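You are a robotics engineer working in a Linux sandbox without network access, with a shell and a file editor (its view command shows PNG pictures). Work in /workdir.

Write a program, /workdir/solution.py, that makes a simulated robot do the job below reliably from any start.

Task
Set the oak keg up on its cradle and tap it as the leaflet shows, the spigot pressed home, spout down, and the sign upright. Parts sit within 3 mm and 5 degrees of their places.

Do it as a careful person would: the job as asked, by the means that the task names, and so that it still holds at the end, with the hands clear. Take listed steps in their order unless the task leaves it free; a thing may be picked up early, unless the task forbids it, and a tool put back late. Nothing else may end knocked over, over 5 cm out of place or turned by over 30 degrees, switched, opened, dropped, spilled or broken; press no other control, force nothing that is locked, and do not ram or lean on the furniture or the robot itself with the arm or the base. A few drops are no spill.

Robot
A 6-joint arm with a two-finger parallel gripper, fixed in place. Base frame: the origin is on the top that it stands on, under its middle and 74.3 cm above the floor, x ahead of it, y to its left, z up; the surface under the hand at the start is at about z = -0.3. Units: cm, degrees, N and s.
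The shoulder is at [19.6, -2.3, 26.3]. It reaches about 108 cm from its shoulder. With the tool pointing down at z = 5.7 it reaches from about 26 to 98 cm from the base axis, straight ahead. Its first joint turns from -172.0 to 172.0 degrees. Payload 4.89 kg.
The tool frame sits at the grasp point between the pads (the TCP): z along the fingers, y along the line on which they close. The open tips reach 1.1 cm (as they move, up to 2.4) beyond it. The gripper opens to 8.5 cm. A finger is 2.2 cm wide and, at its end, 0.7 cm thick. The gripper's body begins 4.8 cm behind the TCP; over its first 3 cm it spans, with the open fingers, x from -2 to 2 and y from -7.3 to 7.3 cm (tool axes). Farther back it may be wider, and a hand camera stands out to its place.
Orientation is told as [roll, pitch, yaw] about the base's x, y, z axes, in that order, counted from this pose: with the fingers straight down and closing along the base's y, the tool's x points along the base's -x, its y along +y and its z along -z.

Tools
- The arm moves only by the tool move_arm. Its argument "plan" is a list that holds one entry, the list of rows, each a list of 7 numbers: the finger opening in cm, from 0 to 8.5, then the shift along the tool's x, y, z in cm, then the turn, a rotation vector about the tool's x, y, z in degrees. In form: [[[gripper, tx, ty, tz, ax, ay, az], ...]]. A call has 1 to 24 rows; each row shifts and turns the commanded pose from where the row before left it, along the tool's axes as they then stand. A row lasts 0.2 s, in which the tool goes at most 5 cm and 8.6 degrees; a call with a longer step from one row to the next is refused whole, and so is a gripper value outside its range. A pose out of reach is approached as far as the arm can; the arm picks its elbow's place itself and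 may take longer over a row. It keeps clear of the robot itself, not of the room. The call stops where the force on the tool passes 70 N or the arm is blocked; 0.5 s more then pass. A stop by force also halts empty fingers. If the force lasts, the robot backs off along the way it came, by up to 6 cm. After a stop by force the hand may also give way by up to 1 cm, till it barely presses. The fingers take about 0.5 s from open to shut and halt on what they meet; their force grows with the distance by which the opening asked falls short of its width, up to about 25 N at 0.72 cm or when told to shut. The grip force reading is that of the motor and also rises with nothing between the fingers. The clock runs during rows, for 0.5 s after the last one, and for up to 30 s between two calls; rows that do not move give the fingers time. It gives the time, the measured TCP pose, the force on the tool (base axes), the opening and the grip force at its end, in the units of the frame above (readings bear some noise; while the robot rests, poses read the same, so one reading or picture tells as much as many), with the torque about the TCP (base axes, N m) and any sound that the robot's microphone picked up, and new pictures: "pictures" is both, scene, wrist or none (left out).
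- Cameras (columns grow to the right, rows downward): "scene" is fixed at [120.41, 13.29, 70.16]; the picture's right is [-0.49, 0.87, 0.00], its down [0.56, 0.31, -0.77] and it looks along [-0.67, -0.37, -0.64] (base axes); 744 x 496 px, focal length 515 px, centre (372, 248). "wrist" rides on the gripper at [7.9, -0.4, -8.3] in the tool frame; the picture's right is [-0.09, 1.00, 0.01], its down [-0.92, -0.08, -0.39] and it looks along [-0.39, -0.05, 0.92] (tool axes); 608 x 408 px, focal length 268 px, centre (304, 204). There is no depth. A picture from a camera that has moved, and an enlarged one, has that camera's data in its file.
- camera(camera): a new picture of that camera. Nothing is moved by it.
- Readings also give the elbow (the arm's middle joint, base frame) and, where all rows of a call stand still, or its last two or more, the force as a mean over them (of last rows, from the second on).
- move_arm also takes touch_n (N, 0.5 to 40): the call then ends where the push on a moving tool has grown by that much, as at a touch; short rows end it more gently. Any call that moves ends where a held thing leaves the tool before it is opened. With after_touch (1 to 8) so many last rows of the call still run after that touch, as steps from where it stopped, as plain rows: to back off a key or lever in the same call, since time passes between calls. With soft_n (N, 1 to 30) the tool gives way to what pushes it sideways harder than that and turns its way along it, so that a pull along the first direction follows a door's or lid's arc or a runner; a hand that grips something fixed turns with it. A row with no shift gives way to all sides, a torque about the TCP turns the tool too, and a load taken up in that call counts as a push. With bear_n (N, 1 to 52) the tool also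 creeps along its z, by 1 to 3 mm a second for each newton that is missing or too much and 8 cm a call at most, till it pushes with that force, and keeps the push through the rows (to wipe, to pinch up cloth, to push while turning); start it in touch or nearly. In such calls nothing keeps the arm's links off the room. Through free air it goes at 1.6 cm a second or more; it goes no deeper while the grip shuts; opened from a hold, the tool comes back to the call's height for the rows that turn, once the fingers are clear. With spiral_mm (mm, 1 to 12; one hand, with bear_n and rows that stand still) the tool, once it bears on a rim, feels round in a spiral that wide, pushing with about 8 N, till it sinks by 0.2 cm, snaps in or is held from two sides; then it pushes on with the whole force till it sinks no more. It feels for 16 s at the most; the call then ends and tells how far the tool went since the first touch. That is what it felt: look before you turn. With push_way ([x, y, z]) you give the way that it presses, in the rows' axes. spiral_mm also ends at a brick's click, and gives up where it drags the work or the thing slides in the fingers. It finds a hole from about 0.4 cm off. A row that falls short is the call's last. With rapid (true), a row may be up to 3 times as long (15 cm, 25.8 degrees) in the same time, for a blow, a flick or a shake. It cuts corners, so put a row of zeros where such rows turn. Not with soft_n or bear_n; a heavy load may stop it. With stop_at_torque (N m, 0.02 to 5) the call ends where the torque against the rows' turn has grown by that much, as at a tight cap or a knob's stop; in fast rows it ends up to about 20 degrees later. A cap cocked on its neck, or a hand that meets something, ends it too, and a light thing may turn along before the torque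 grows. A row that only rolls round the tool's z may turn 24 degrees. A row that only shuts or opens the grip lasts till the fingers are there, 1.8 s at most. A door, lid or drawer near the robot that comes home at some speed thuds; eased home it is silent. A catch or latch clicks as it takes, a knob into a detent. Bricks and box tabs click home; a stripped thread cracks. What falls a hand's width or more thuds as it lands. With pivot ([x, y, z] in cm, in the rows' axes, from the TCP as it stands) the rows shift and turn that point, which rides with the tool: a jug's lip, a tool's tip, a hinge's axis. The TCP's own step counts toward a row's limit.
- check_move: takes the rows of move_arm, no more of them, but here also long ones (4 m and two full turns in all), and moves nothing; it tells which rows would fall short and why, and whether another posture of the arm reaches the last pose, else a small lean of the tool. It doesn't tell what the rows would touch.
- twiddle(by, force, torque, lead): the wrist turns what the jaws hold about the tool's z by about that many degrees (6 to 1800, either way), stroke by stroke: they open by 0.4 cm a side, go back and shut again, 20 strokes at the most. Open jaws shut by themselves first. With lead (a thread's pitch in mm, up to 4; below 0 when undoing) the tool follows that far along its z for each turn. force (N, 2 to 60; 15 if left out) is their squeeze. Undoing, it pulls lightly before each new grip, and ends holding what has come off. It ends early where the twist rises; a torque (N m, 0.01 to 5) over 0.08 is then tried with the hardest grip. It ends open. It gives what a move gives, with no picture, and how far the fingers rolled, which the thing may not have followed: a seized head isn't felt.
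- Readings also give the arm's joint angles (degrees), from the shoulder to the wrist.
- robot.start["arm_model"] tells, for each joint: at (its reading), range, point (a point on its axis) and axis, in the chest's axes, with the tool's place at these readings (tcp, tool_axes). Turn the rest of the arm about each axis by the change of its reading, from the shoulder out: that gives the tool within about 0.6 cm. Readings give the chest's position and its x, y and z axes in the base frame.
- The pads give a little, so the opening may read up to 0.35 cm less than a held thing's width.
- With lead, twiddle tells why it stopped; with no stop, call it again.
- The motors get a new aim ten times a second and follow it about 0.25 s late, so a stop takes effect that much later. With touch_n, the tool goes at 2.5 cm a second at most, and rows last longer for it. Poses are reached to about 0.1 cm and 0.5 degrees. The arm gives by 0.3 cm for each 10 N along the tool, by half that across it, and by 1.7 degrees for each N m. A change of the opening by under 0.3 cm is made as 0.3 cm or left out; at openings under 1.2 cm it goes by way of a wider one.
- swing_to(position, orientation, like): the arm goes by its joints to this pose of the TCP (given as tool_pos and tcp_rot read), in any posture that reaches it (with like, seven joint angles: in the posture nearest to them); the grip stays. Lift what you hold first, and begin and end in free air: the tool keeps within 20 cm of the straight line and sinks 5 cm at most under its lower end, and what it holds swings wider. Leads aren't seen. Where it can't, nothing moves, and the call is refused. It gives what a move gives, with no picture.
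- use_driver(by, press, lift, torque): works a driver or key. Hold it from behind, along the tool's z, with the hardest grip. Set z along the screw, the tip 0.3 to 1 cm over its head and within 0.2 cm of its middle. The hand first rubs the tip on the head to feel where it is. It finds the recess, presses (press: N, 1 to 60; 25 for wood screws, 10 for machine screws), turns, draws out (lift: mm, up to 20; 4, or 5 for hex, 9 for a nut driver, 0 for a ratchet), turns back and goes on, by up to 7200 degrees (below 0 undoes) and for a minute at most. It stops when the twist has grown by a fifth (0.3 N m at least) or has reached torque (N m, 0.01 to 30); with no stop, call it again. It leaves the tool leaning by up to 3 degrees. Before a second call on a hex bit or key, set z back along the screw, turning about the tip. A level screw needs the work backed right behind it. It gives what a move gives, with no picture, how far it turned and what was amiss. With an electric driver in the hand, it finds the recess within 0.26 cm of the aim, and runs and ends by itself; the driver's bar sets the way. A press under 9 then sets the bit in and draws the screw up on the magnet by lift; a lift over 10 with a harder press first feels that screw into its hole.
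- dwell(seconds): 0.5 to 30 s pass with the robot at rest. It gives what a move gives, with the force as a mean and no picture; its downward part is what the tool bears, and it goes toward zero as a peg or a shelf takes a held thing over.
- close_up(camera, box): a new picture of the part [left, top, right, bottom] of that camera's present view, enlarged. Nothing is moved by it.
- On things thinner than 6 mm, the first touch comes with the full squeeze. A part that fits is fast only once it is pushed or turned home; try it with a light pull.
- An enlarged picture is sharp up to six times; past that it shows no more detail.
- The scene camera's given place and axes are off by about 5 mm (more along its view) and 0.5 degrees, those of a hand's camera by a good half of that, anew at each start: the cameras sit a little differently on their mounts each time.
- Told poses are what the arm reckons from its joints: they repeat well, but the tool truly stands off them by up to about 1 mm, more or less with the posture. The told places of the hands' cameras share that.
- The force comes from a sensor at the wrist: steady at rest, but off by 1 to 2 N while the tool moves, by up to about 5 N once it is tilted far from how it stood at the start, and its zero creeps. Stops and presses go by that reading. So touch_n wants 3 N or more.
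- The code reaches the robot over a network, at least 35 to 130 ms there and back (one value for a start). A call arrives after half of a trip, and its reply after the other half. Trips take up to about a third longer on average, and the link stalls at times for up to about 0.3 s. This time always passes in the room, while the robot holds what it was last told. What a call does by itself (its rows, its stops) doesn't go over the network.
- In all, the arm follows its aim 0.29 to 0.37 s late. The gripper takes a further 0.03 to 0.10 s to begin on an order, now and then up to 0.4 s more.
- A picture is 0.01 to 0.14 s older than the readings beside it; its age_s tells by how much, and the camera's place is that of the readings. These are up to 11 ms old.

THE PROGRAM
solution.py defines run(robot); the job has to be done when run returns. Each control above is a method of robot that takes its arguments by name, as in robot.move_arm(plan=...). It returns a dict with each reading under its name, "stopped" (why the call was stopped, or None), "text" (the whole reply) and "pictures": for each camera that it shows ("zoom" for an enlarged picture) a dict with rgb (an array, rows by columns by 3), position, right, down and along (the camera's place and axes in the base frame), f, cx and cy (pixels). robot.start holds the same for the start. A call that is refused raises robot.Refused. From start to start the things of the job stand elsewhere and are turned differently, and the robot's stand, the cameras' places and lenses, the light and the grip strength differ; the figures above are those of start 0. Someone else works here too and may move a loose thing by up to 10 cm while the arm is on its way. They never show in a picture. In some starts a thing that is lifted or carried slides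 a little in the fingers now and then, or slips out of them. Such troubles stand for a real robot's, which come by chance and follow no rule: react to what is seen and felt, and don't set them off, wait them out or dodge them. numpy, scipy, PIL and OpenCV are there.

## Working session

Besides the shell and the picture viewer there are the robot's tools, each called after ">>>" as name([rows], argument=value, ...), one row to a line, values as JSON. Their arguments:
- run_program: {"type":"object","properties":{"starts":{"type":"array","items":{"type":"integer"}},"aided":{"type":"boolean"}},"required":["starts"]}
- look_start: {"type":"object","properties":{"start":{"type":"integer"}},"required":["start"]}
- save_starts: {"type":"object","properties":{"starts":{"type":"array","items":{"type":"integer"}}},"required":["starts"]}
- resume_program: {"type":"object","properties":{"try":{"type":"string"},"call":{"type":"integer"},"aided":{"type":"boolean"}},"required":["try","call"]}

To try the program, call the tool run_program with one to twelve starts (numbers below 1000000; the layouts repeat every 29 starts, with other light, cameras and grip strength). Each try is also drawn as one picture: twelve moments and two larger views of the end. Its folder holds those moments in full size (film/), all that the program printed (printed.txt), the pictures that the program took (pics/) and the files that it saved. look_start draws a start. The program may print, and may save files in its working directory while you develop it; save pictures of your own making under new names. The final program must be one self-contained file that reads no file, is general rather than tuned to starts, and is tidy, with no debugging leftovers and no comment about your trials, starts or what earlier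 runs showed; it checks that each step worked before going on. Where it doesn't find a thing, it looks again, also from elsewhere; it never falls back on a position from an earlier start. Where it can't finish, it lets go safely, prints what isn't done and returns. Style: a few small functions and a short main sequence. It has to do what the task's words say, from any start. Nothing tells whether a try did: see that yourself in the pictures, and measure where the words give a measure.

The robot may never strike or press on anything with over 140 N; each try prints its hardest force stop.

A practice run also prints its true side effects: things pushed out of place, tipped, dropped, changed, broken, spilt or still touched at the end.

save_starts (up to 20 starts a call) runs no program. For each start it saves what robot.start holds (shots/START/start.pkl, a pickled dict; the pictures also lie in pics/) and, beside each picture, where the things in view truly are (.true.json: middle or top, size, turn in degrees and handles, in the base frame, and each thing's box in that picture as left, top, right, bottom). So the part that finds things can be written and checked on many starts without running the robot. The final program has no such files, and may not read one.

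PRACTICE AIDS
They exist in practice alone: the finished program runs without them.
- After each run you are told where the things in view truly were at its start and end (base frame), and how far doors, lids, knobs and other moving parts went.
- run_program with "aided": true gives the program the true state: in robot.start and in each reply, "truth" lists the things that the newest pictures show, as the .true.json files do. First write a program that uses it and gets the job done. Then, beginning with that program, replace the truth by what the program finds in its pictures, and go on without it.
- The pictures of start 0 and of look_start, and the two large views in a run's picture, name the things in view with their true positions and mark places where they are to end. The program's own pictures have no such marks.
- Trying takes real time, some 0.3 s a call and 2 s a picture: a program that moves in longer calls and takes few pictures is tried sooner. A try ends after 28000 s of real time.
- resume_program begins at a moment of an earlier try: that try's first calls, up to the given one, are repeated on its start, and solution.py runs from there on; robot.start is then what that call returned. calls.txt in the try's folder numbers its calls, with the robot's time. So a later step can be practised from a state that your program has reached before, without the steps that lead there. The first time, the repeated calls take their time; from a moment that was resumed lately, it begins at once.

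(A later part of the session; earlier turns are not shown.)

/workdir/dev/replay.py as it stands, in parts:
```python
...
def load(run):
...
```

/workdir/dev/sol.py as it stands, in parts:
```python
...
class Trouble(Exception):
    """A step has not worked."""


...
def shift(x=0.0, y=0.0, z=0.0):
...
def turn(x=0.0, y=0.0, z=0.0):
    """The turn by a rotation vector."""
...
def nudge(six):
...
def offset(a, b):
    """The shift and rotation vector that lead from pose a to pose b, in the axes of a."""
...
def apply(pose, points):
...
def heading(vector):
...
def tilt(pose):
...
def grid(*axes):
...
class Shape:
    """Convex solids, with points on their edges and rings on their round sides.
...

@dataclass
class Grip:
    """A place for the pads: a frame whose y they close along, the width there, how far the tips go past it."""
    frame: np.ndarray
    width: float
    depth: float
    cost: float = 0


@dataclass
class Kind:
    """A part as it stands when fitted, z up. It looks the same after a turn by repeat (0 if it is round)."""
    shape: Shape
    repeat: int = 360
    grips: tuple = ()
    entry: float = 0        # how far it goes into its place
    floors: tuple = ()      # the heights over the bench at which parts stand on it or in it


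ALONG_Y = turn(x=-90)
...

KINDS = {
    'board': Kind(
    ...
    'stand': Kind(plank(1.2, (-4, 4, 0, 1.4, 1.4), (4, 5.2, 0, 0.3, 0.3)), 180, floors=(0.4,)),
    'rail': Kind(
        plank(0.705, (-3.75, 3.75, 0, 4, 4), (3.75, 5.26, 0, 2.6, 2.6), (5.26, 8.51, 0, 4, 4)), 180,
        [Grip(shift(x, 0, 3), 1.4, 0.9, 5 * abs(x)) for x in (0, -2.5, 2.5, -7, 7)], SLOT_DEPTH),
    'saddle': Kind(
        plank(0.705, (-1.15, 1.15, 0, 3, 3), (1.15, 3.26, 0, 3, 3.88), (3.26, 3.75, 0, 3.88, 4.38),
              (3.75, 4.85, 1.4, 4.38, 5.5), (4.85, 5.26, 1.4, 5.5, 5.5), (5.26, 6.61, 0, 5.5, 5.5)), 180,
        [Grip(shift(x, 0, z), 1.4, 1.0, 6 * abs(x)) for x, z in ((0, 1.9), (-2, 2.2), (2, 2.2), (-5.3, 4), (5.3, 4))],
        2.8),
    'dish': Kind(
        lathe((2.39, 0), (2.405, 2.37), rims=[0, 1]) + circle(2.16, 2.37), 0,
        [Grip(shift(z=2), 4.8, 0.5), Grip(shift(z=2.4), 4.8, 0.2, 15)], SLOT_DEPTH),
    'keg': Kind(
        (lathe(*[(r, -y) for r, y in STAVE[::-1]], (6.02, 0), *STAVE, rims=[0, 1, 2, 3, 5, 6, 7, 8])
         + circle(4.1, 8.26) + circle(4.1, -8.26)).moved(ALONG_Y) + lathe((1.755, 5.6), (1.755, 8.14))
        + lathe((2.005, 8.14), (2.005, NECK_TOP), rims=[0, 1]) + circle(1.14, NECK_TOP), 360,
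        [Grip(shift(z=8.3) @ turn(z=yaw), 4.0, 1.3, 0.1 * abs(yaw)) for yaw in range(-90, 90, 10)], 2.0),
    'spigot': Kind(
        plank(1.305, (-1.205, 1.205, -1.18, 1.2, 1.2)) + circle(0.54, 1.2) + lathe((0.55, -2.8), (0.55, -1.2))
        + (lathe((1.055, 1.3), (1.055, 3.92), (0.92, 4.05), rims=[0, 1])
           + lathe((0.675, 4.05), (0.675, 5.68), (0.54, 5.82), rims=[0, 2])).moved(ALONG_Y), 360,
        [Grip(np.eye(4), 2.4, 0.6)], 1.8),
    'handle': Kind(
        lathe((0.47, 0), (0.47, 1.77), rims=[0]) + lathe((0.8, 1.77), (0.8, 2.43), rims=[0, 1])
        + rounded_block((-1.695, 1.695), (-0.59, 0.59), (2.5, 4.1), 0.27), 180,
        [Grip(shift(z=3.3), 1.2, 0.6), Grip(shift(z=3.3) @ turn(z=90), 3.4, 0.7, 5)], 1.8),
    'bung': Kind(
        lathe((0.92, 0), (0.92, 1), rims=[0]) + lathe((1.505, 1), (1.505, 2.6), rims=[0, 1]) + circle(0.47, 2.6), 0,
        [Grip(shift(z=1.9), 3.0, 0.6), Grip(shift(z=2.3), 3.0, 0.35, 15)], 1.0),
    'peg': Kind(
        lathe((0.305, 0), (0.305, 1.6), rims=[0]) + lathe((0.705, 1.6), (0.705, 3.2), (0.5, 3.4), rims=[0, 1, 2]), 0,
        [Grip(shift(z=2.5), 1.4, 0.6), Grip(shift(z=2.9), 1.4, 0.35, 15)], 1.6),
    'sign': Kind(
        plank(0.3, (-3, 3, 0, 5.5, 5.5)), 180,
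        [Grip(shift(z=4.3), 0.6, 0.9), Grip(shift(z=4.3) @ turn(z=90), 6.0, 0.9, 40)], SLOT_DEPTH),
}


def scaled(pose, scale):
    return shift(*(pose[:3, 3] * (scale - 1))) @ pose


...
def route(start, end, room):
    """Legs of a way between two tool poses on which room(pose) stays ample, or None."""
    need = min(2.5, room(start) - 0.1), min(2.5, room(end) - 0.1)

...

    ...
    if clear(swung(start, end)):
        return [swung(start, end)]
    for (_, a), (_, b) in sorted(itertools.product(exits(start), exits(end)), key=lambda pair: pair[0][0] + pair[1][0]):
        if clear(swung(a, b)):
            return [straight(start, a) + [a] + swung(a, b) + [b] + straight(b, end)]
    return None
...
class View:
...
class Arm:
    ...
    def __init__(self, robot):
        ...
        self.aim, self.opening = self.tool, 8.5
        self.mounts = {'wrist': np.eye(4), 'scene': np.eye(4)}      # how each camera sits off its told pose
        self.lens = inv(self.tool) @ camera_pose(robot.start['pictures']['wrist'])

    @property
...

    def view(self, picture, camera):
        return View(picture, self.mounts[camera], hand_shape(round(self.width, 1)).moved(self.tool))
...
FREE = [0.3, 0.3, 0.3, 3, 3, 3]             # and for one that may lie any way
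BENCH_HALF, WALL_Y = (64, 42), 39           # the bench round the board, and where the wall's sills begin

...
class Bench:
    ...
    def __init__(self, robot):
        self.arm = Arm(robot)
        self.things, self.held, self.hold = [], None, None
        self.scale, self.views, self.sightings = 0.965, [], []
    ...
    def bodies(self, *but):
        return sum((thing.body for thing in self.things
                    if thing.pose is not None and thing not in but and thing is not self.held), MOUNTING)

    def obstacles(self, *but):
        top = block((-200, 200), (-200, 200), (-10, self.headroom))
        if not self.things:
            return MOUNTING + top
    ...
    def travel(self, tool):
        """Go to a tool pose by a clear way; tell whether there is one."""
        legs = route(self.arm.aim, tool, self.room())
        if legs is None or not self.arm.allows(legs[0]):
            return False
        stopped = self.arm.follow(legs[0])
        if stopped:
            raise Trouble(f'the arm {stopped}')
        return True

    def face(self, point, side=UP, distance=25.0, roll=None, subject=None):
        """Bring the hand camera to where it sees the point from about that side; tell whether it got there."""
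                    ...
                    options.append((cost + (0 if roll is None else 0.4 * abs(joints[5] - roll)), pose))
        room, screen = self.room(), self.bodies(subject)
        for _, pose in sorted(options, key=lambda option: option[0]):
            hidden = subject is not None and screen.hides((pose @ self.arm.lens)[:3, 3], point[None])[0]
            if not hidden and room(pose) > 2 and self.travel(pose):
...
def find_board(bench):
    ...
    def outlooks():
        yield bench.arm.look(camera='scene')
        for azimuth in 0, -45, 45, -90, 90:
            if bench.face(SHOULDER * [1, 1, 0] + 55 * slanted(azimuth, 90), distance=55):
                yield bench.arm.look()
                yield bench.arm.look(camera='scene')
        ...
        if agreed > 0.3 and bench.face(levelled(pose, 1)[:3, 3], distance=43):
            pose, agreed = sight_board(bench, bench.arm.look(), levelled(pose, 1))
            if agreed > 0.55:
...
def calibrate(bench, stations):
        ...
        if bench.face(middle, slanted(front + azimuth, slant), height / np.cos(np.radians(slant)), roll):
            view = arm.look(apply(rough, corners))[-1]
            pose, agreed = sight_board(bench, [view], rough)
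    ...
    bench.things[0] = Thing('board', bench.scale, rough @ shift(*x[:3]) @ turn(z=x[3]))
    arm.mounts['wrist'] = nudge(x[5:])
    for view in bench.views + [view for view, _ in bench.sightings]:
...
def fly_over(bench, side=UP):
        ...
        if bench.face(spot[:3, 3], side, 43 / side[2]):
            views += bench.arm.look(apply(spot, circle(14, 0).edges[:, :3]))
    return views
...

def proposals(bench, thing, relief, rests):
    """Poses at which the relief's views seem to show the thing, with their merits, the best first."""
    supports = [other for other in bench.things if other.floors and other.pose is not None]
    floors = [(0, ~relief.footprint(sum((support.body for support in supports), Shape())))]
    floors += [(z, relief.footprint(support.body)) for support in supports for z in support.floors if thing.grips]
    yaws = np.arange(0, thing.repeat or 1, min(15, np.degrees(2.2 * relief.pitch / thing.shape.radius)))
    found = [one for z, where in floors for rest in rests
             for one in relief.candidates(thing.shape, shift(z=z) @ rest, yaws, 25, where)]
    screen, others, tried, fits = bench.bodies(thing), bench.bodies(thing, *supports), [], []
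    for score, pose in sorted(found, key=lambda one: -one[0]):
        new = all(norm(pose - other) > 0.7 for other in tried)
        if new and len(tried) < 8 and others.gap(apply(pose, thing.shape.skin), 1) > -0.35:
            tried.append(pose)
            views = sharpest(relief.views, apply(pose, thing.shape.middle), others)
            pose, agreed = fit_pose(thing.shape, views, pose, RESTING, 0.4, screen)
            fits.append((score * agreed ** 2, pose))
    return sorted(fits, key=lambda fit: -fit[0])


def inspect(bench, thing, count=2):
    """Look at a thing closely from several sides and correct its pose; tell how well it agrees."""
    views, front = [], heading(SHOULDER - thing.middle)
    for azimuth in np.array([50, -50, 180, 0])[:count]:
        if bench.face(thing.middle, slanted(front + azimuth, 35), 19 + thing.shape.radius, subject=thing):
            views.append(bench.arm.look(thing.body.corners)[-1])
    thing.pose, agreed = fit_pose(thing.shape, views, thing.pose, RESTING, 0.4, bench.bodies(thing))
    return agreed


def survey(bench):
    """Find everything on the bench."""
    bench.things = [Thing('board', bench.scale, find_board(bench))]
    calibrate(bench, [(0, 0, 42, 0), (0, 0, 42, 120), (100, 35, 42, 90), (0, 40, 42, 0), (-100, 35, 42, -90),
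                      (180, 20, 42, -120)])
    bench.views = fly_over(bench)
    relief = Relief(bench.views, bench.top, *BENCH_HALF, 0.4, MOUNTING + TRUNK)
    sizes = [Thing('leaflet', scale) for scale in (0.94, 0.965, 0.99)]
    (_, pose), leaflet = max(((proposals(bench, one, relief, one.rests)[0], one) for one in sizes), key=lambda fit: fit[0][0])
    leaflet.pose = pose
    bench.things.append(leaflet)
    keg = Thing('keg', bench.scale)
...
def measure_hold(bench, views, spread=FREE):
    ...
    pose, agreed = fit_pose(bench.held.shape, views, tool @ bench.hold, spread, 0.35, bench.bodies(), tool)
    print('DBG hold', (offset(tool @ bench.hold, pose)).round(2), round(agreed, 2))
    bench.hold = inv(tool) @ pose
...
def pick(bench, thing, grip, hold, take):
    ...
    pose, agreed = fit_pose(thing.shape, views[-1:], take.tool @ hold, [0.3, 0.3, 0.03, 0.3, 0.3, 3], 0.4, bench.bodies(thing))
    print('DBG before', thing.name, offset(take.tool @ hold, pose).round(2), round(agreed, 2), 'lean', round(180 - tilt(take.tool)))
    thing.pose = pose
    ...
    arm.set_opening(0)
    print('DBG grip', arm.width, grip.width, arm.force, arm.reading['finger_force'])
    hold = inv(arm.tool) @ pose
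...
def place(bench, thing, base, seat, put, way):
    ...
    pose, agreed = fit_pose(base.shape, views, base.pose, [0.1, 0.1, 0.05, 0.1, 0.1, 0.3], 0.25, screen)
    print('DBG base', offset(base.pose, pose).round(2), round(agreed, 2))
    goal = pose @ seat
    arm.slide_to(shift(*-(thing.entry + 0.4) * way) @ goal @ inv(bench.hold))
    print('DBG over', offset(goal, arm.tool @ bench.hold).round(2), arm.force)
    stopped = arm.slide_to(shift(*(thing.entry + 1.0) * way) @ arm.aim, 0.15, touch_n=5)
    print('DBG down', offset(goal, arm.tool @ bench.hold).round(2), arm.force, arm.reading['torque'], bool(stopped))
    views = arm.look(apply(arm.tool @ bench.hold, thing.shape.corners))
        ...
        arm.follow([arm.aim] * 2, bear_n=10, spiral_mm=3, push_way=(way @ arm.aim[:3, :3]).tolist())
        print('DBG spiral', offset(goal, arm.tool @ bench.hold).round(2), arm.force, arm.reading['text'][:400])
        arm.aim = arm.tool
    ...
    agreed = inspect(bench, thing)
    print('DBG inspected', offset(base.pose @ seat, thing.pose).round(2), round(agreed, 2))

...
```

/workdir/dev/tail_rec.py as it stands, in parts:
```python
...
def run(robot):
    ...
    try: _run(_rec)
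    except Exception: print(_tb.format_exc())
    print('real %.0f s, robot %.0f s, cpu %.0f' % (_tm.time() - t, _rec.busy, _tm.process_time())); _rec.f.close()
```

```bash
cd /workdir && cp -r src src_v1 && python3 - <<'E'
s=open('src/20_kit.py').read()
a=s.index("@dataclass\nclass Kind")
b=s.index("KINDS = {")
s=s[:a]+'''@dataclass
class Kind:
    """A thing as it stands when fitted, z up. It looks the same after a turn by repeat (0 if it is round)."""
    shape: Shape
    repeat: int = 360
    grips: tuple = ()
    falls: tuple = ()       # the turns by which it may come to lie otherwise than upright
    floors: tuple = ()      # the heights over the bench at which parts stand on it or in it


ALONG_Y = turn(x=-90)
BOARD_THICKNESS, SLOT_DEPTH, CHOCK_Z = 1.6, 0.8, 6.65
RAIL_X, SADDLE_Y, SADDLE_Z, TAP_Y, SIGN_AT = 4.5, 4.5, 0.4, -11.25, (6.8, -12.8)
KEG_Z, HEAD_Y, TAP_Z, NECK_TOP = 9.07, -7.25, -2.42, 8.6
STAVE = [(5.98, 2.41), (5.86, 3.41), (5.35, 6.81), (5.05, 8.17)]
TAP_HOLE = circle(0.725, HEAD_Y).moved(shift(z=TAP_Z) @ ALONG_Y)
ON_SIDE, ON_END, ON_HEAD = (90, 0, 0), (0, 90, 0), (180, 0, 0)

'''+s[b:]
a=s.index("    'rail': Kind("); 
s=s[:a]+'''    'rail': Kind(
        plank(0.705, (-3.75, 3.75, 0, 4, 4), (3.75, 5.26, 0, 2.6, 2.6), (5.26, 8.51, 0, 4, 4)), 180,
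        [Grip(shift(x, 0, 3), 1.4, 0.9, 5 * abs(x)) for x in (0, -2.5, 2.5, -7, 7)]
        + [Grip(shift(x, 0, 2) @ ALONG_Y, 4.0, 0.45, 40 + abs(x)) for x in (0, -7, 7)], (ON_SIDE, ON_END, ON_HEAD)),
    'saddle': Kind(
        plank(0.705, (-1.15, 1.15, 0, 3, 3), (1.15, 3.26, 0, 3, 3.88), (3.26, 3.75, 0, 3.88, 4.38),
              (3.75, 4.85, 1.4, 4.38, 5.5), (4.85, 5.26, 1.4, 5.5, 5.5), (5.26, 6.61, 0, 5.5, 5.5)), 180,
        [Grip(shift(x, 0, z), 1.4, 1.0, 6 * abs(x)) for x, z in ((0, 1.9), (-2, 2.2), (2, 2.2), (-5.3, 4), (5.3, 4))]
        + [Grip(shift(x, 0, 2.75) @ ALONG_Y, 5.5, 0.45, 40) for x in (-5.8, 5.8)], (ON_SIDE, ON_END, ON_HEAD)),
    'dish': Kind(
        lathe((2.39, 0), (2.405, 2.37), rims=[0, 1]) + circle(2.16, 2.37), 0,
        [Grip(shift(z=2), 4.8, 0.6), Grip(shift(z=1.2), 4.8, 0.8, 30)], (ON_SIDE, ON_HEAD)),
    'keg': Kind(
        (lathe(*[(r, -y) for r, y in STAVE[::-1]], (6.02, 0), *STAVE, rims=[0, 1, 2, 3, 5, 6, 7, 8])
         + circle(4.1, 8.26) + circle(4.1, -8.26)).moved(ALONG_Y) + lathe((1.755, 5.6), (1.755, 8.14))
        + lathe((2.005, 8.14), (2.005, NECK_TOP), rims=[0, 1]) + circle(1.14, NECK_TOP), 360,
        [Grip(shift(z=8.3) @ turn(z=yaw), 4.0, 1.3, 0.1 * abs(yaw)) for yaw in range(-90, 90, 15)],
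        ((0, 120, 0), (0, -120, 0), ON_SIDE, (-90, 0, 0))),
    'spigot': Kind(
        plank(1.305, (-1.205, 1.205, -1.18, 1.2, 1.2)) + circle(0.54, 1.2) + lathe((0.55, -2.8), (0.55, -1.2))
        + (lathe((1.055, 1.3), (1.055, 3.92), (0.92, 4.05), rims=[0, 1])
           + lathe((0.675, 4.05), (0.675, 5.68), (0.54, 5.82), rims=[0, 2])).moved(ALONG_Y), 360,
        [Grip(turn(z=90), 2.4, 0.6), Grip(ALONG_Y, 2.4, 0.6, 40)], (ON_END, (0, -90, 0), (0, 180, 0), ON_SIDE)),
    'handle': Kind(
        lathe((0.47, 0), (0.47, 1.77), rims=[0]) + lathe((0.8, 1.77), (0.8, 2.43), rims=[0, 1])
        + rounded_block((-1.695, 1.695), (-0.59, 0.59), (2.5, 4.1), 0.27), 180,
        [Grip(shift(z=3.3), 1.2, 0.6), Grip(shift(z=3.3) @ turn(z=90), 3.4, 0.7, 5)], ((98, 0, 0), ON_HEAD)),
    'bung': Kind(
        lathe((0.92, 0), (0.92, 1), rims=[0]) + lathe((1.505, 1), (1.505, 2.6), rims=[0, 1]) + circle(0.47, 2.6), 0,
        [Grip(shift(z=1.9), 3.0, 0.6)], (ON_SIDE, ON_HEAD)),
    'peg': Kind(
        lathe((0.305, 0), (0.305, 1.6), rims=[0]) + lathe((0.705, 1.6), (0.705, 3.2), (0.5, 3.4), rims=[0, 1, 2]), 0,
        [Grip(shift(z=2.5), 1.4, 0.6)], (ON_SIDE, ON_HEAD)),
    'sign': Kind(
        plank(0.3, (-3, 3, 0, 5.5, 5.5)), 180,
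        [Grip(shift(x, 0, 4.3), 0.6, 0.9, 10 * abs(x)) for x in (0, -1.8, 1.8)]
        + [Grip(shift(z=4.3) @ turn(z=90), 6.0, 0.9, 40)]
        + [Grip(shift(x, 0, 2.75) @ ALONG_Y, 5.5, 0.9, 40) for x in (-1.8, 1.8)], (ON_SIDE, ON_END, ON_HEAD)),
}


def scaled(pose, scale):
    return shift(*(pose[:3, 3] * (scale - 1))) @ pose


class Thing:
    """One thing on the bench, at the kit's size."""

    def __init__(self, name, scale, pose=None):
        kind = KINDS[name]
        self.name, self.pose, self.repeat = name, pose, kind.repeat
        self.known, self.place = pose is not None, None
        self.shape = kind.shape.moved(scale=scale)
        self.grips = [Grip(scaled(grip.frame, scale), grip.width * scale, grip.depth * scale, grip.cost)
                      for grip in kind.grips]
        self.floors = [z * scale for z in kind.floors]
        self.rests = [self.resting(turn(*fall)) for fall in ((0, 0, 0), *kind.falls)]

    @property
    def body(self):
        return self.shape.moved(self.pose)

    @property
    def middle(self):
        return apply(self.pose, self.shape.middle)

    def resting(self, attitude):
        """Its pose in this attitude on a floor, with its middle over the origin."""
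        x, y, _ = apply(attitude, self.shape.middle)
        return shift(-x, -y, -apply(attitude, self.shape.corners)[:, 2].min()) @ attitude

    def likenesses(self, pose):
        """The poses in which it looks as in this one."""
        return [pose @ turn(z=yaw) for yaw in range(0, 360, self.repeat or 10)]

    def likeness(self, pose, near):
        """The one of them that is nearest to another pose."""
        yaw = heading((inv(pose) @ near)[:3, 0])
        return pose @ turn(z=round(yaw / self.repeat) * self.repeat if self.repeat else yaw)


@dataclass
class Place:
    """Where a thing goes: its seat on a base, how far it enters there and along which way of the base."""
    base: Thing
    seat: np.ndarray
    entry: float = 0
    push: float = 0
    inward: tuple = (0, 0, -1)

    @property
    def goal(self):
        return self.base.pose @ self.seat

    @property
    def way(self):
        return self.base.pose[:3, :3] @ self.inward


'''
open('src/20_kit.py','w').write(s)

s=open('src/30_arm_model.py').read()
s=s.replace('"""Legs of a way between two tool poses on which room(pose) stays ample, or None."""','"""Poses from one tool pose to another at which room(pose) stays ample, or None."""')
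s=s.replace("        return [swung(start, end)]","        return swung(start, end)").replace("return [straight(start, a) + [a] + swung(a, b) + [b] + straight(b, end)]","return straight(start, a) + [a] + swung(a, b) + [b] + straight(b, end)")
open('src/30_arm_model.py','w').write(s)

s=open('src/50_arm.py').read()
s=s.replace("""        self.mounts = {'wrist': np.eye(4), 'scene': np.eye(4)}      # how each camera sits off its told pose
        self.lens = inv(self.tool) @ camera_pose(robot.start['pictures']['wrist'])
""","""        self.mount = np.eye(4)          # how the hand camera sits off its told pose
        self.first_view = self.view(robot.start['pictures']['wrist'])
        self.lens = inv(self.tool) @ self.first_view.told
""")
a=s.index("    def view(self")
s=s[:a]+'''    def view(self, picture):
        return View(picture, self.mount, hand_shape(round(self.width, 1)).moved(self.tool))

    def look(self, points=None):
        """A view from the hand camera, enlarged round the points where there are any."""
        if points is not None:
            whole = self.first_view
            pixels = np.clip(whole.project(apply(whole.told @ inv(self.tool @ self.lens @ self.mount), points)), 0, whole.size)
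            half = whole.size * np.clip(0.6 * ((np.ptp(pixels, axis=0) + 10) / whole.size).max(), 1 / 12, 1 / 2)
            middle = np.clip((pixels.min(0) + pixels.max(0)) / 2, half, whole.size - half)
            if half[0] < 0.45 * whole.size[0]:
                box = np.r_[middle - half, middle + half].round().astype(int).tolist()
                return self.view(self.robot.close_up(camera='wrist', box=box)['pictures']['zoom'])
        return self.view(self.robot.camera(camera='wrist')['pictures']['wrist'])

    def look_from_afar(self):
        return View(self.robot.camera(camera='scene')['pictures']['scene'], np.eye(4), Shape())


'''
open('src/50_arm.py','w').write(s)

s=open('src/60_bench.py').read()
s=s.replace("if thing.pose is not None and thing not in but","if thing.known and thing not in but")
s=s.replace("""        legs = route(self.arm.aim, tool, self.room())
        if legs is None or not self.arm.allows(legs[0]):
            return False
        stopped = self.arm.follow(legs[0])
        if stopped:
            raise Trouble(f'the arm {stopped}')
        return True
""","""        poses = route(self.arm.aim, tool, self.room())
        if poses is None or not self.arm.allows(poses):
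            return False
        stopped = self.arm.follow(poses)
        self.check_hold()
        if stopped:
            raise Trouble(f'the arm {stopped}')
        return True

    def check_hold(self):
        \"\"\"Notice when the fingers have closed further than the held thing lets them.\"\"\"
        if self.held and self.arm.width < self.held_width - 0.45:
            thing, self.held = self.held, None
            thing.pose, thing.known = self.arm.tool @ self.hold, False
            raise Trouble(f'the {thing.name} has slipped out')
""").replace("self.things, self.held, self.hold = [], None, None","self.things, self.held, self.hold, self.held_width = [], None, None, 0")
s=s.replace("""        top = block((-200, 200), (-200, 200), (-10, self.headroom))
""","""        unknown = [2 * thing.shape.middle[2] + 12 * (thing.name == 'keg') for thing in self.things if not thing.known]
        top = block((-200, 200), (-200, 200), (-10, self.headroom))
""").replace("""        unknown = [2 * thing.shape.middle[2] + 12 * (thing.name == 'keg') for thing in self.things if not thing.known]
""","")
s=s.replace("def face(self, point, side=UP, distance=25.0, roll=None, subject=None):","def face(self, point, side=UP, distance=25.0, roll=None, screen=Shape()):")
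s=s.replace("""        room, screen = self.room(), self.bodies(subject)
""","""        room = self.room()
""").replace("hidden = subject is not None and screen.hides","hidden = screen.hides")
open('src/60_bench.py','w').write(s)

s=open('src/70_finding.py').read()
s=s.replace("bench.arm.look(camera='scene')","[bench.arm.look_from_afar()]").replace("yield bench.arm.look()","yield [bench.arm.look()]").replace("sight_board(bench, bench.arm.look(), ","sight_board(bench, [bench.arm.look()], ")
s=s.replace("arm.look(apply(rough, corners))[-1]","arm.look(apply(rough, corners))").replace("arm.mounts['wrist']","arm.mount")
s=s.replace("views += bench.arm.look(apply(spot, circle(14, 0).edges[:, :3]))","views += [bench.arm.look(), bench.arm.look(apply(spot, circle(14, 0).edges[:, :3]))]")
a=s.index("def proposals")
s=s[:a]+'''def proposals(bench, thing, relief, rests):
    """Poses at which the relief's views seem to show the thing, with their merits, the best first."""
    supports = [other for other in bench.things if other.floors and other.known]
    floors = [(0, ~relief.footprint(sum((support.body for support in supports), Shape())))]
    floors += [(z, relief.footprint(support.body)) for support in supports for z in support.floors if thing.grips]
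    step, found = min(15, np.degrees(2.2 * relief.pitch / thing.shape.radius)), []
    for (z, where), rest in itertools.product(floors, rests):
        if where.any():
            yaws = np.arange(0, (thing.repeat or 1) if abs(rest[2, 2]) > 0.99 else 360, step)
            found += relief.candidates(thing.shape, shift(z=z) @ rest, yaws, 25, where)
    screen, others, tried, fits = bench.bodies(thing), bench.bodies(thing, *supports), [], []
    for score, pose in sorted(found, key=lambda one: -one[0]):
        new = all(norm(pose - other) > 0.7 for other in tried)
        if new and len(tried) < 6 + 2 * len(rests) and others.gap(apply(pose, thing.shape.skin), 1) > -0.35:
            tried.append(pose)
            views = sharpest(relief.views, apply(pose, thing.shape.middle), others)
            pose, agreed = fit_pose(thing.shape, views, pose, RESTING, 0.4, screen)
            fits.append((score * agreed ** 2, pose))
    return sorted(fits, key=lambda fit: -fit[0])


def inspect(bench, thing, spread=FREE):
    """Look at a thing closely from two sides and correct its pose; tell how well it agrees."""
    views, front, screen = [], heading(SHOULDER - thing.middle), bench.bodies(thing)
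    crown = np.r_[thing.middle[:2], thing.body.corners[:, 2].max() - 0.3 * np.ptp(thing.body.corners[:, 2])]
    for azimuth in 50, -50, 140, -140:
        if len(views) < 2 and bench.face(crown, slanted(front + azimuth, 38), 19 + thing.shape.radius, screen=screen):
            views.append(bench.arm.look(thing.body.corners))
    thing.pose, agreed = fit_pose(thing.shape, views, thing.pose, spread, 0.4, screen)
    return agreed


def find(bench, thing, relief, rests):
    """Go through the proposals for a thing till a close look confirms one."""
    last, seen = thing.pose, []
    found = proposals(bench, thing, relief, rests)
    for merit, thing.pose in found[:4]:
        if merit > max(0.04, 0.4 * found[0][0]) and all(agreed < SURE for agreed, _ in seen):
            seen.append((inspect(bench, thing, RESTING), thing.pose))
            print('DBG found', thing.name, np.round([m for m, _ in found[:4]], 2), round(seen[-1][0], 2), thing.middle.round(2), round(tilt(thing.pose), 1))
    agreed, pose = max(seen, key=lambda one: one[0], default=(0, None))
    thing.known = agreed > LIKELY
    thing.pose = pose if thing.known else last
    return thing.known


def look_around(bench, point, first):
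    """Views of the bench round a point, from above and from three sides."""
    spot, views = shift(*point[:2], bench.top[2, 3]), []
    for side in [UP] + [slanted(first + azimuth, 28) for azimuth in (0, 120, 240)]:
        if bench.face(spot[:3, 3], side, 38):
            views += [bench.arm.look(), bench.arm.look(apply(spot, circle(12, 0).edges[:, :3]))]
    return views


def find_again(bench, thing):
    """Search for a thing round where it was last, then all over the bench, from ever other sides."""
    def reliefs():
        screen = bench.bodies(*[other for other in bench.things if other.floors]) + TRUNK
        pitch = 0.4 if thing.shape.radius > 10 else 0.2
        front = heading(-bench.top[:3, 1])
        for azimuth in 0, 70, -70:
            if thing.pose is not None:
                patch = shift(*thing.middle[:2], bench.top[2, 3])
                yield Relief(look_around(bench, thing.middle, front + azimuth), patch, 24, 24, pitch, screen)
            yield Relief(fly_over(bench, slanted(front + azimuth, 25)), bench.top, *BENCH_HALF, pitch, screen)

    if not any(find(bench, thing, relief, thing.rests) for relief in reliefs()):
        raise GiveUp(f'the {thing.name} was not found')


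def survey(bench):
    """Find everything on the bench: first the board, then what is tall, then the rest."""
    bench.things = [Thing('board', bench.scale, find_board(bench))]
    calibrate(bench, [(0, 0, 42, 0), (0, 0, 42, 120), (100, 35, 42, 90), (0, 40, 42, 0), (-100, 35, 42, -90),
                      (180, 20, 42, -120)])
    bench.views = fly_over(bench)
    relief = Relief(bench.views, bench.top, *BENCH_HALF, 0.4, MOUNTING + TRUNK)
    sizes = [(proposals(bench, Thing('leaflet', size), relief, [np.eye(4)])[0], size) for size in (0.94, 0.965, 0.99)]
    (_, pose), size = max(sizes, key=lambda fit: fit[0][0])
    bench.things.append(Thing('leaflet', size, pose))
    pose = proposals(bench, Thing('keg', bench.scale), relief, [shift(z=CHOCK_Z * bench.scale)])[0][1]
    pose = min(pose, pose @ turn(z=180), key=lambda one: norm(one[:3, 0] - bench.top[:3, 0]))
    bench.things.append(Thing('keg', bench.scale, pose))
    bench.headroom = 8
    calibrate(bench, [(0, 15, 22, -100), (0, 0, 22, 60)])
    bench.things[2] = keg = Thing('keg', bench.scale, pose)
    print('DBG keg', inspect(bench, keg))
    bench.things.append(Thing('chock', bench.scale, levelled(keg.pose, bench.top[2, 3])))
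    views = bench.views + [view for view, _ in bench.sightings]
    for names in ('rack', 'stand', 'rail', 'rail', 'saddle', 'saddle', 'spigot'), ('dish', 'bung', 'peg', 'sign', 'handle'):
        supports = [other for other in bench.things if other.floors]
        relief = Relief(views, bench.top, *BENCH_HALF, 0.2, bench.bodies(*supports) + TRUNK)
        for name in names:
            bench.things.append(Thing(name, bench.scale))
            find(bench, bench.things[-1], relief, bench.things[-1].rests[:1])
    bench.headroom, bench.views, bench.sightings = 0, [], []


'''
open('src/70_finding.py','w').write(s)
s=open('src/60_bench.py').read()
s=s.replace("BENCH_HALF, WALL_Y","LIKELY, SURE = 0.58, 0.76                   # agreements of a model with the pictures\nBENCH_HALF, WALL_Y",1)
open('src/60_bench.py','w').write(s)
s=open('src/10_geometry.py').read()
s=s.replace('''    """A step has not worked."""
''','''    """A try has not worked."""


class GiveUp(Exception):
    """The job cannot go on."""
''')
open('src/10_geometry.py','w').write(s)
E
cat > src/75_planning.py <<'E'
# ---------------------------------------------------------------- choosing grips

@dataclass(eq=False)
class Hold:
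    """A thing's pose in the tool frame, by one of its grips."""
    pose: np.ndarray
    grip: Grip
    cost: float


@dataclass
class Stance:
    """How the open hand stands at a thing, and where it waits before or after."""
    tool: np.ndarray
    opening: float
    away: np.ndarray
    cost: float


@lru_cache(maxsize=None)
def holds(thing):
    """All ways to hold a thing, the best first: in the middle of the pads, by their ends, or by their corners."""
    found = []
    for grip, lean, flip in itertools.product(thing.grips, range(-170, 181, 10), (0, 180) if thing.repeat == 360 else (0,)):
        facing = grip.frame @ turn(z=flip) @ DOWN @ turn(y=lean)
        slant = min(180 - tilt(facing), 70)
        for aside, depth, cost in [(0, grip.depth, 0), (0, 0.35, 20), (0, 0.15, 45)] + [(x, 0.38, 35) for x in (-0.7, 0.7)]:
            tool = facing @ shift(aside, 0, depth - tip_reach(grip.width))
            found.append(Hold(inv(tool), grip, grip.cost + cost + 0.3 * slant + 0.01 * slant ** 2))
    return sorted(found, key=lambda hold: hold.cost)


@lru_cache(maxsize=None)
def only_pads_touch(thing, hold):
    hand, skin = hand_shape(round(hold.grip.width + 0.25, 1)), apply(hold.pose, thing.shape.skin)
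    return hand.gap(skin, 1) > 0.05 and hand.gap(skin * [1, 0, 1] - [0, 0, 0.5], 1) > 0.05


def stance(tool, width, obstacles, least):
    """The stance for the open hand at a tool pose, or None where there is no room or reach."""
    shut = clearance(tool, width, obstacles)
    if shut < least:
        return None
    joints = joints_for(tool)
    strain = np.maximum(15 - np.minimum(joints - JOINT_LIMITS[:, 0], JOINT_LIMITS[:, 1] - joints), 0).sum()
    for spare in 2.0, 1.2, 0.7:
        opening = min(width + spare, 8.5)
        room = min(shut, clearance(tool, opening, obstacles))
        for back in (-tool[:3, 2], UP, 0.6 * (UP - tool[:3, 2])) if room > least else ():
            away = shift(*5 * back) @ tool
            rooms = [clearance(pose, opening, obstacles) for pose in straight(tool, away, 1.3)]
            if min(rooms) > min(room, 0.6) - 0.05:
                return Stance(tool, opening, away, 2 * strain + 10 * (2 - spare) + 20 * max(0.7 - room, 0) + 5 * (3 - rooms[-1]))
    return None


def stance_at(thing, pose, out, hold, width, obstacles, least=0.1):
    """The best stance for holding a thing so at a pose, from which it leaves by the shift out."""
    tools = [like @ inv(hold) for like in thing.likenesses(pose)]
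    found = [stance(tool, width, obstacles, least) for tool in tools
             if tool[2, 2] < 0.1 and clearance(shift(*out) @ tool, width, obstacles) > least]
    return min(filter(None, found), key=lambda one: one.cost, default=None)


class Planner:
    """Chooses how to take one thing from where it lies to a place."""

    def __init__(self, bench, thing):
        self.bench, self.thing, self.obstacles, self.stances = bench, thing, bench.obstacles(thing), {}
        self.here = Place(thing, np.eye(4), 1)

    def stance(self, place, hold):
        if (id(place), hold) not in self.stances:
            out = -(place.entry + HOVER) * place.way
            self.stances[id(place), hold] = stance_at(self.thing, place.goal, out, hold.pose, hold.grip.width, self.obstacles)
        return self.stances[id(place), hold]

    def shared_hold(self, a, b):
        """The best hold that suits both places, or None."""
        best, least = None, np.inf
        for hold in holds(self.thing):
            if hold.cost + 10 < least and only_pads_touch(self.thing, hold) and self.stance(a, hold) and self.stance(b, hold):
                cost = hold.cost + self.stance(a, hold).cost + self.stance(b, hold).cost
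                best, least = (hold, cost) if cost < least else (best, least)
        return best

    def next_move(self, places):
        """The hold, the stance to take it, and the place to go: one of those given, else a stop on the way there."""
        stops = free_places(self.bench, self.thing, self.thing.rests)
        for _ in range(4):
            for place in places:
                hold = self.shared_hold(self.here, place)
                if hold:
                    return hold, self.stance(self.here, hold), place
            places = [stop for stop in stops if any(self.shared_hold(place, stop) for place in places)]
        raise Trouble(f'no grip takes the {self.thing.name} to its place')


def free_places(bench, thing, rests):
    """Places for the thing, in the given rests, on the roomiest spot of the bench near by."""
    others = bench.bodies(thing)

    def merit(spot):
        reach = norm(spot[:2] - SHOULDER[:2])
        room = others.gap(spot + np.outer([0.2, 6, 12], UP), 16)
        return room - 0.06 * norm(spot - thing.middle) - 0.5 * max(abs(reach - 60) - 12, 0)

    spots = grid(np.arange(-48, 49, 3), np.arange(-18, 19, 3), [0]).reshape(-1, 3)
    x, y, _ = max(spots, key=lambda spot: merit(apply(bench.top, spot)))
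    return [Place(bench.board, shift(x, y, -BOARD_THICKNESS * bench.scale) @ turn(z=yaw) @ rest)
            for rest in rests for yaw in range(0, (thing.repeat or 1) if abs(rest[2, 2]) > 0.99 else 360, 90)]


E
cat > src/80_handling.py <<'E'
# ---------------------------------------------------------------- handling things

def refit(thing, views, guess, spread, screen, axes=np.eye(4)):
    """Fit a thing near the guess; where that agrees badly, also from a little further off in all ways."""
    best = fit_pose(thing.shape, views, guess, spread, 0.35, screen, axes)
    if best[1] < SURE:
        wide = np.array(spread) * 4
        pivot = shift(*(apply(guess, thing.shape.middle) - axes[:3, 3])) @ axes
        starts = [pivot @ nudge(side * way) @ inv(pivot) @ guess for way in np.diag(wide) for side in (-2, -1, 1, 2)]
        fits = [fit_pose(thing.shape, views, start, wide, 0.45, screen, axes) for start in [guess] + starts]
        other = max(fits, key=lambda fit: fit[1])
        best = other if other[1] > max(best[1] + 0.08, LIKELY) else best
    return best


def measure_hold(bench, view):
    """Correct how the thing sits in the hand."""
    tool = bench.arm.tool
    pose, agreed = refit(bench.held, [view], tool @ bench.hold, IN_HAND, bench.bodies(), tool)
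    print('DBG hold', (offset(tool @ bench.hold, pose)).round(2), round(agreed, 2))
    bench.hold = inv(tool) @ pose
    return agreed


def notice_moved(bench, view, thing):
    """Mark the loose things round a thing that the view should show and doesn't."""
    for other in bench.things:
        if other.grips and other.known and not other.place and 0 < norm(other.middle - thing.middle) < 22:
            screen = bench.bodies(other)
            if view.sees(other.body.corners, screen).mean() > 0.7:
                other.known = fit_pose(other.shape, [view], other.pose, RESTING, 0.3, screen)[1] > 0.35
                print('DBG   neighbour', other.name, round(fit_pose(other.shape, [view], other.pose, RESTING, 0.3, screen)[1], 2))
            if not other.known:
                raise Trouble(f'the {other.name} is not where it was')


def pick(bench, thing, hold, take):
    """Take a thing up, after a last look at it from close by."""
    arm = bench.arm
    arm.opening = take.opening
    if not bench.travel(take.away):
        raise Trouble(f'there is no way to the {thing.name}')
    notice_moved(bench, arm.look(), thing)
    planned = take.tool @ hold.pose
    thing.pose, agreed = refit(thing, [arm.look(thing.body.corners)], planned, [0.2, 0.2, 0.03, 0.3, 0.3, 2], bench.bodies(thing))
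    print('DBG before', thing.name, offset(planned, thing.pose).round(2), round(agreed, 2), 'lean', round(180 - tilt(take.tool)), 'cost', round(hold.cost), round(take.cost))
    if agreed < LIKELY or norm(thing.body.corners - apply(planned, thing.shape.corners), axis=1).max() > 0.5:
        thing.known = agreed > SURE
        raise Trouble(f'the {thing.name} is not where it was')
    touched = arm.slide_to(thing.pose @ inv(hold.pose), 0.5, touch_n=5)
    if not touched or norm((thing.pose @ inv(hold.pose) - arm.tool)[:3, 3]) < 0.25:
        arm.set_opening(0)
    print('DBG grip', arm.width, round(hold.grip.width, 2), arm.force, touched)
    if abs(arm.width - hold.grip.width) > 0.35:
        arm.set_opening(take.opening)
        arm.slide_to(take.away, 1.5)
        thing.known = False
        raise Trouble(f'the fingers did not get the {thing.name}')
    held = inv(arm.tool) @ thing.pose
    bench.held, bench.hold, bench.held_width = thing, shift(y=-(held @ hold.grip.frame)[1, 3]) @ held, arm.width
    arm.slide_to(shift(z=1 + HOVER) @ arm.aim, 0.7)
    bench.check_hold()


def line_up(bench, place, gap):
    """See the held thing and its place in one picture, and bring it to the gap before the place; return the goal."""
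    arm, thing, base = bench.arm, bench.held, place.base
    view = arm.look(np.r_[apply(arm.tool @ bench.hold, thing.shape.corners), apply(place.goal, thing.shape.corners)])
    measure_hold(bench, view)
    screen = bench.bodies(base) + thing.shape.moved(arm.tool @ bench.hold)
    pose, agreed = fit_pose(base.shape, [view], base.pose, [0.06, 0.06, 0.05, 0.1, 0.1, 0.2], 0.2, screen)
    print('DBG base', offset(base.pose, pose).round(2), round(agreed, 2))
    goal = thing.likeness(pose @ place.seat, arm.tool @ bench.hold)
    arm.slide_to(shift(*-(place.entry + gap) * place.way) @ goal @ inv(bench.hold), 0.5, touch_n=4)
    bench.check_hold()
    print('DBG over', offset(goal, arm.tool @ bench.hold).round(2), arm.force)
    return goal


def insert(bench, place):
    arm, way = bench.arm, place.way
    line_up(bench, place, 0.6)
    goal = line_up(bench, place, 0.35)
    stopped = arm.slide_to(shift(*(place.entry + 0.8) * way) @ arm.aim, 0.15, touch_n=4)
    print('DBG down', offset(goal, arm.tool @ bench.hold).round(2), arm.force, arm.reading['torque'], bool(stopped))
    if (goal - arm.tool @ bench.hold)[:3, 3] @ way > 0.3 and place.push:
        arm.follow([arm.aim] * 2, bear_n=place.push, spiral_mm=3, push_way=(way @ arm.aim[:3, :3]).tolist())
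        print('DBG spiral', offset(goal, arm.tool @ bench.hold).round(2), arm.force)
        arm.aim = arm.tool
    bench.check_hold()


def put(bench, place):
    """Carry the held thing to a place, set it in, and let go."""
    arm, thing = bench.arm, bench.held
    out = -(place.entry + HOVER) * place.way
    there = stance_at(thing, place.goal, out, bench.hold, arm.width, bench.obstacles(), -0.1)
    if not there or not bench.travel(shift(*out) @ there.tool):
        raise Trouble(f'there is no way to the place of the {thing.name}')
    insert(bench, place)
    thing.pose, bench.held = arm.tool @ bench.hold, None
    arm.set_opening(there.opening)
    arm.slide_to(arm.aim @ inv(there.tool) @ there.away, 1.5)
    agreed = inspect(bench, thing)
    thing.known = agreed > LIKELY
    print('DBG inspected', thing.name, offset(thing.likeness(place.goal, thing.pose), thing.pose).round(2), round(agreed, 2))


def move(bench, thing, places):
    """Take a thing to one of the places, or one stop nearer to them."""
    hold, take, place = Planner(bench, thing).next_move(places)
    pick(bench, thing, hold, take)
    put(bench, place)


E
sed -i 's/^LIKELY, SURE/IN_HAND = [0.1, 0.04, 0.1, 0.7, 2, 0.7]     # and, in the axes of the tool, for one between the pads\nHOVER = 2.2                                 # how far before its place a carried thing halts\nLIKELY, SURE/' src/60_bench.py
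cat > src/90_main.py <<'E'
# ---------------------------------------------------------------- the job

# The leaflet's steps: part, what it goes on, its seat there, how far it enters, the push, the way in.
STEPS = [('rail', 'board', shift(-RAIL_X, 0, -SLOT_DEPTH) @ turn(z=90), SLOT_DEPTH, 10),
         ('rail', 'board', shift(RAIL_X, 0, -SLOT_DEPTH) @ turn(z=90), SLOT_DEPTH, 10),
         ('saddle', 'board', shift(0, SADDLE_Y, SADDLE_Z), 1.4, 10),
         ('saddle', 'board', shift(0, -SADDLE_Y, SADDLE_Z), 1.4, 10),
         ('dish', 'board', shift(0, TAP_Y, -SLOT_DEPTH), SLOT_DEPTH, 8),
         ('keg', 'board', shift(z=KEG_Z), 1.5, 0),
         ('spigot', 'keg', shift(0, HEAD_Y - 4.05, TAP_Z), 1.8, 0, (0, 1, 0)),
         ('handle', 'spigot', shift(z=1.2 - 1.77), 1.8, 0),
         ('bung', 'keg', shift(z=NECK_TOP - 1), 1.0, 0),
         ('peg', 'bung', shift(z=1.0), 1.6, 0),
         ('sign', 'board', shift(*SIGN_AT, -SLOT_DEPTH), SLOT_DEPTH, 8)]


def sits(thing, place):
    goal = thing.likeness(place.goal, thing.pose)
    return norm(thing.middle - apply(goal, thing.shape.middle)) < 0.25 and norm(offset(goal, thing.pose)[3:]) < 4


def fit(bench, name, base, seat, entry, *how):
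    """Do one step of the leaflet."""
    place = Place(bench.named(base)[0], scaled(seat, bench.scale), entry * bench.scale, *how)
    thing = [one for one in bench.named(name) if not one.place][0]
    for _ in range(6):
        try:
            for other in bench.things:
                if not other.known:
                    find_again(bench, other)
            if sits(thing, place):
                thing.place = place
                return
            move(bench, thing, [place])
        except Trouble as trouble:
            print(trouble)
    raise GiveUp(f'the {name} could not be fitted')


def run(robot):
    bench = Bench(robot)
    survey(bench)
    for step in STEPS:
        fit(bench, *step)
E
cat >> dev/tail_rec.py <<'E'

# ---- dev: state dumps and resume
import json as _js
_cfg = _js.load(open('/workdir/dev/cfg.json'))
def _dump(bench, tag):
    a = bench.arm; r = a.robot; a.robot = None
    import sys; sys.modules.setdefault(Bench.__module__, type(sys)('m')).__dict__.update({k: globals()[k] for k in ('Bench', 'Arm', 'Thing', 'Shape', 'View', 'Grip', 'Place')})
    _pk.dump(bench, open(f'state_{_rec.n}_{tag}.pkl', 'wb')); a.robot = r
_survey, _fit = survey, fit
def survey(bench):
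    if _rec.start['time_s'] > 0:
        import sys; sys.modules.setdefault(Bench.__module__, type(sys)('m')).__dict__.update({k: globals()[k] for k in ('Bench', 'Arm', 'Thing', 'Shape', 'View', 'Grip', 'Place')})
        bench.__dict__.update(_pk.load(open(_cfg['state'], 'rb')).__dict__); bench.arm.robot = _rec
        _rec.n = int(_cfg['state'].split('_')[-2])
        bench.skip = sum(t.place is not None for t in bench.things)
        for t in bench.things:
            if t.name != 'leaflet': t.__dict__.update({k: v for k, v in Thing(t.name, bench.scale).__dict__.items() if k not in t.__dict__ or k in ('shape', 'grips', 'rests')})
    else:
        _survey(bench); bench.skip = 0
class _Done(BaseException): pass
def fit(bench, name, *a):
    if bench.skip > 0: bench.skip -= 1; return
    _dump(bench, name)
    if name == _cfg.get('stop'): raise _Done()
    print('DBG ====', name)
    _fit(bench, name, *a)
if _cfg.get('patch'): exec(open(_cfg['patch']).read())
E
sed -i 's/    except Exception: print(_tb.format_exc())/    except _Done: pass\n    except Exception: print(_tb.format_exc())/' dev/tail_rec.py
echo '{"stop":"spigot"}' > dev/cfg.json; ./build.sh
cat > dev/plan_all.py <<'E'
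import sol, util, sys, time
from sol import *
NM={'cradle rail':'rail','cradle saddle':'saddle','small oak keg':'keg','spigot handle':'handle','wooden bung':'bung','vent peg':'peg','copper drip dish':'dish','chalk sign':'sign','wooden spigot':'spigot'}
def from_truth(s):
    T=util.truth(s); S=[t for t in T if 'wooden spigot' in t['name']][0]; R=[t for t in T if 'rail' in t['name']][0]; sc=R['size'][0]/17.02; z=R['foot_top_z'][0]
    b=Bench.__new__(Bench); b.scale=sc; b.held=None; b.headroom=0
    sp=shift(*S['centre'][:2],z+4*sc)@turn(z=S['yaw'])@shift(y=-2.25*sc)
    rack=sp@shift(5.5*sc,0,-4*sc); B=rack@shift(-22,-11.1,1.6*sc)
    b.things=[Thing('board',sc,B),Thing('rack',sc,rack),Thing('stand',sc,B@shift(38.6,9.05,-1.6*sc)),Thing('chock',sc,B@shift(-25,-1,-1.6*sc)),Thing('spigot',sc,sp),Thing('keg',sc,B@shift(-25,-1,5.05*sc))]
    for t in T:
        n=NM.get(t['name'])
        if 'leaf' in t['name']: b.things.append(Thing('leaflet',t['size'][0]/41.8,shift(*t['centre'][:2],z)@turn(z=t['yaw'])@shift(y=-t['size'][1]/2)))
        elif n not in('keg','spigot'): b.things.append(Thing(n,sc,shift(*t['centre'][:2],t['foot_top_z'][0])@turn(z=t['yaw'])))
    return b
if __name__=='__main__':
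  for s in map(int,sys.argv[1:]):
    b=from_truth(s); out=[]
    for name,base,seat,entry,*how in STEPS:
        place=Place(b.named(base)[0],scaled(seat,b.scale),entry*b.scale,*how)
        L=[o for o in b.named(name) if not o.place]
        if not L: b.things.append(Thing(name,b.scale,place.goal)); b.things[-1].place=place; continue
        th=L[0]; t=time.time(); P=Planner(b,th); h=P.shared_hold(P.here,place)
        out.append(f"{name}:"+(f"{h.cost:.0f}/{P.stance(P.here,h).cost:.0f}/{P.stance(place,h).cost:.0f}" if h else 'NONE')+(f'({time.time()-t:.0f}s)' if time.time()-t>4 else ''))
        th.pose=place.goal; th.place=place
    print(s,' '.join(out),flush=True)
E
cd dev;  export OMP_NUM_THREADS=1 OPENBLAS_NUM_THREADS=1; time (timeout 500 python3 plan_all.py {0..9} > ../tmp/o1 &  timeout 500 python3 plan_all.py {10..19} > ../tmp/o2; wait); cat ../tmp/o1 ../tmp/o2
```

```text
0 rail:0/0/0 rail:0/0/0 saddle:18/12/4 saddle:50/24/12 dish:0/0/3 keg:0/0/0 spigot:0/3/6 handle:9/0/4 bung:24/5/8 peg:0/0/8 sign:0/0/9
1 rail:0/0/0 rail:0/0/0 saddle:0/0/0 saddle:10/3/2 dish:0/7/3 keg:0/2/0 spigot:0/2/6 handle:5/8/5 bung:0/0/8 peg:0/0/8 sign:0/0/7
2 rail:0/0/0 rail:0/0/0 saddle:0/0/0 saddle:4/4/0 dish:0/0/3 keg:0/0/0 spigot:0/2/6 handle:5/0/5 bung:0/0/8 peg:0/8/8 sign:4/16/4
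3 rail:0/3/0 rail:0/0/0 saddle:18/11/4 saddle:18/27/4 dish:0/0/3 keg:0/0/0 spigot:0/3/6 handle:23/12/5 bung:53/0/8 peg:0/0/8 sign:0/8/8
4 rail:0/9/0 rail:0/0/0 saddle:0/4/0 saddle:4/15/0 dish:0/0/3 keg:0/0/0 spigot:0/3/6 handle:NONE bung:30/3/11 peg:0/0/8 sign:0/3/8
5 rail:0/0/0 rail:0/0/0 saddle:0/0/0 saddle:0/4/0 dish:18/5/12 keg:18/7/0 spigot:0/2/5 handle:40/29/2 bung:0/0/8 peg:0/0/8 sign:0/0/7
6 rail:4/2/7 rail:12/0/25 saddle:0/0/3 saddle:10/3/8 dish:18/0/19 keg:0/13/0 spigot:NONE handle:9/0/41 bung:0/0/8 peg:0/0/8 sign:NONE
7 rail:0/0/0 rail:4/13/0 saddle:0/0/0 saddle:0/0/0 dish:0/0/3 keg:0/0/0 spigot:0/3/6 handle:5/0/6 bung:0/0/8 peg:24/11/8 sign:4/0/5
8 rail:4/0/11 rail:4/4/3 saddle:0/0/9 saddle:4/0/27 dish:10/0/38(8s) keg:0/8/1 spigot:NONE handle:50/0/40 peg:0/1/8 sign:10/0/18
9 rail:0/0/0 rail:0/0/0 saddle:0/0/0 saddle:10/4/1 dish:0/6/3 keg:0/1/0 spigot:0/3/6 handle:5/0/6 bung:0/11/8 peg:0/0/8 sign:0/0/9
10 rail:4/0/0 rail:0/0/0 saddle:0/0/0 saddle:NONE dish:0/9/3 keg:0/0/0 spigot:0/3/6 handle:5/18/6 bung:0/23/8 peg:24/0/8 sign:4/14/5
11 rail:0/0/0 rail:0/0/0 saddle:0/0/0 saddle:12/19/1 dish:0/0/3 keg:0/0/0 spigot:0/2/6 handle:5/0/5 bung:0/0/8 peg:30/0/10 sign:4/19/4
12 rail:10/13/0 rail:0/5/0 saddle:4/25/0 saddle:0/0/0 dish:0/0/3 keg:0/0/0 spigot:0/2/6 handle:15/4/4 bung:0/0/8 peg:0/1/8 sign:4/0/4
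13 rail:0/0/0 rail:0/3/0 saddle:4/26/0 saddle:10/7/2 dish:0/0/3 keg:0/0/0 spigot:0/3/6 handle:45/6/10 bung:0/0/8 peg:30/10/11(5s) sign:0/5/25
14 rail:0/5/0 rail:0/0/0 saddle:10/15/2 saddle:22/26/9 dish:10/16/9 keg:0/0/0 spigot:0/2/6 handle:5/0/5 bung:0/0/8 peg:0/0/8 sign:4/12/4
15 rail:0/2/0 rail:4/14/0 saddle:0/1/0 saddle:106/5/17 dish:10/0/9 keg:0/0/0 spigot:0/2/6 handle:9/15/2 bung:0/0/8 peg:30/7/10 sign:4/0/4
16 rail:4/5/0 rail:4/20/0 saddle:0/0/0 saddle:0/0/0 dish:0/0/3 keg:0/0/0 spigot:0/3/6 handle:5/5/6 bung:63/11/8 peg:0/9/8 sign:0/0/7
17 rail:0/0/0 rail:4/4/0 saddle:0/0/0 saddle:71/33/1 dish:0/0/3 keg:0/0/0 spigot:0/3/6 handle:NONE bung:0/3/8 peg:0/0/8 sign:4/18/5
18 rail:0/0/0 rail:0/1/0 saddle:0/5/0 saddle:4/11/0 dish:0/0/3 keg:0/0/0 spigot:0/2/6 handle:NONE bung:0/0/8 peg:30/26/11(5s) sign:4/8/4
19 rail:0/0/0 rail:0/13/0 saddle:0/9/0 saddle:0/0/0 dish:0/0/3 keg:0/0/0 spigot:0/3/6 handle:9/6/4 bung:0/0/8 peg:0/11/8 sign:4/0/5
real	0m59.621s
user	1m58.284s
sys	0m0.284s
```

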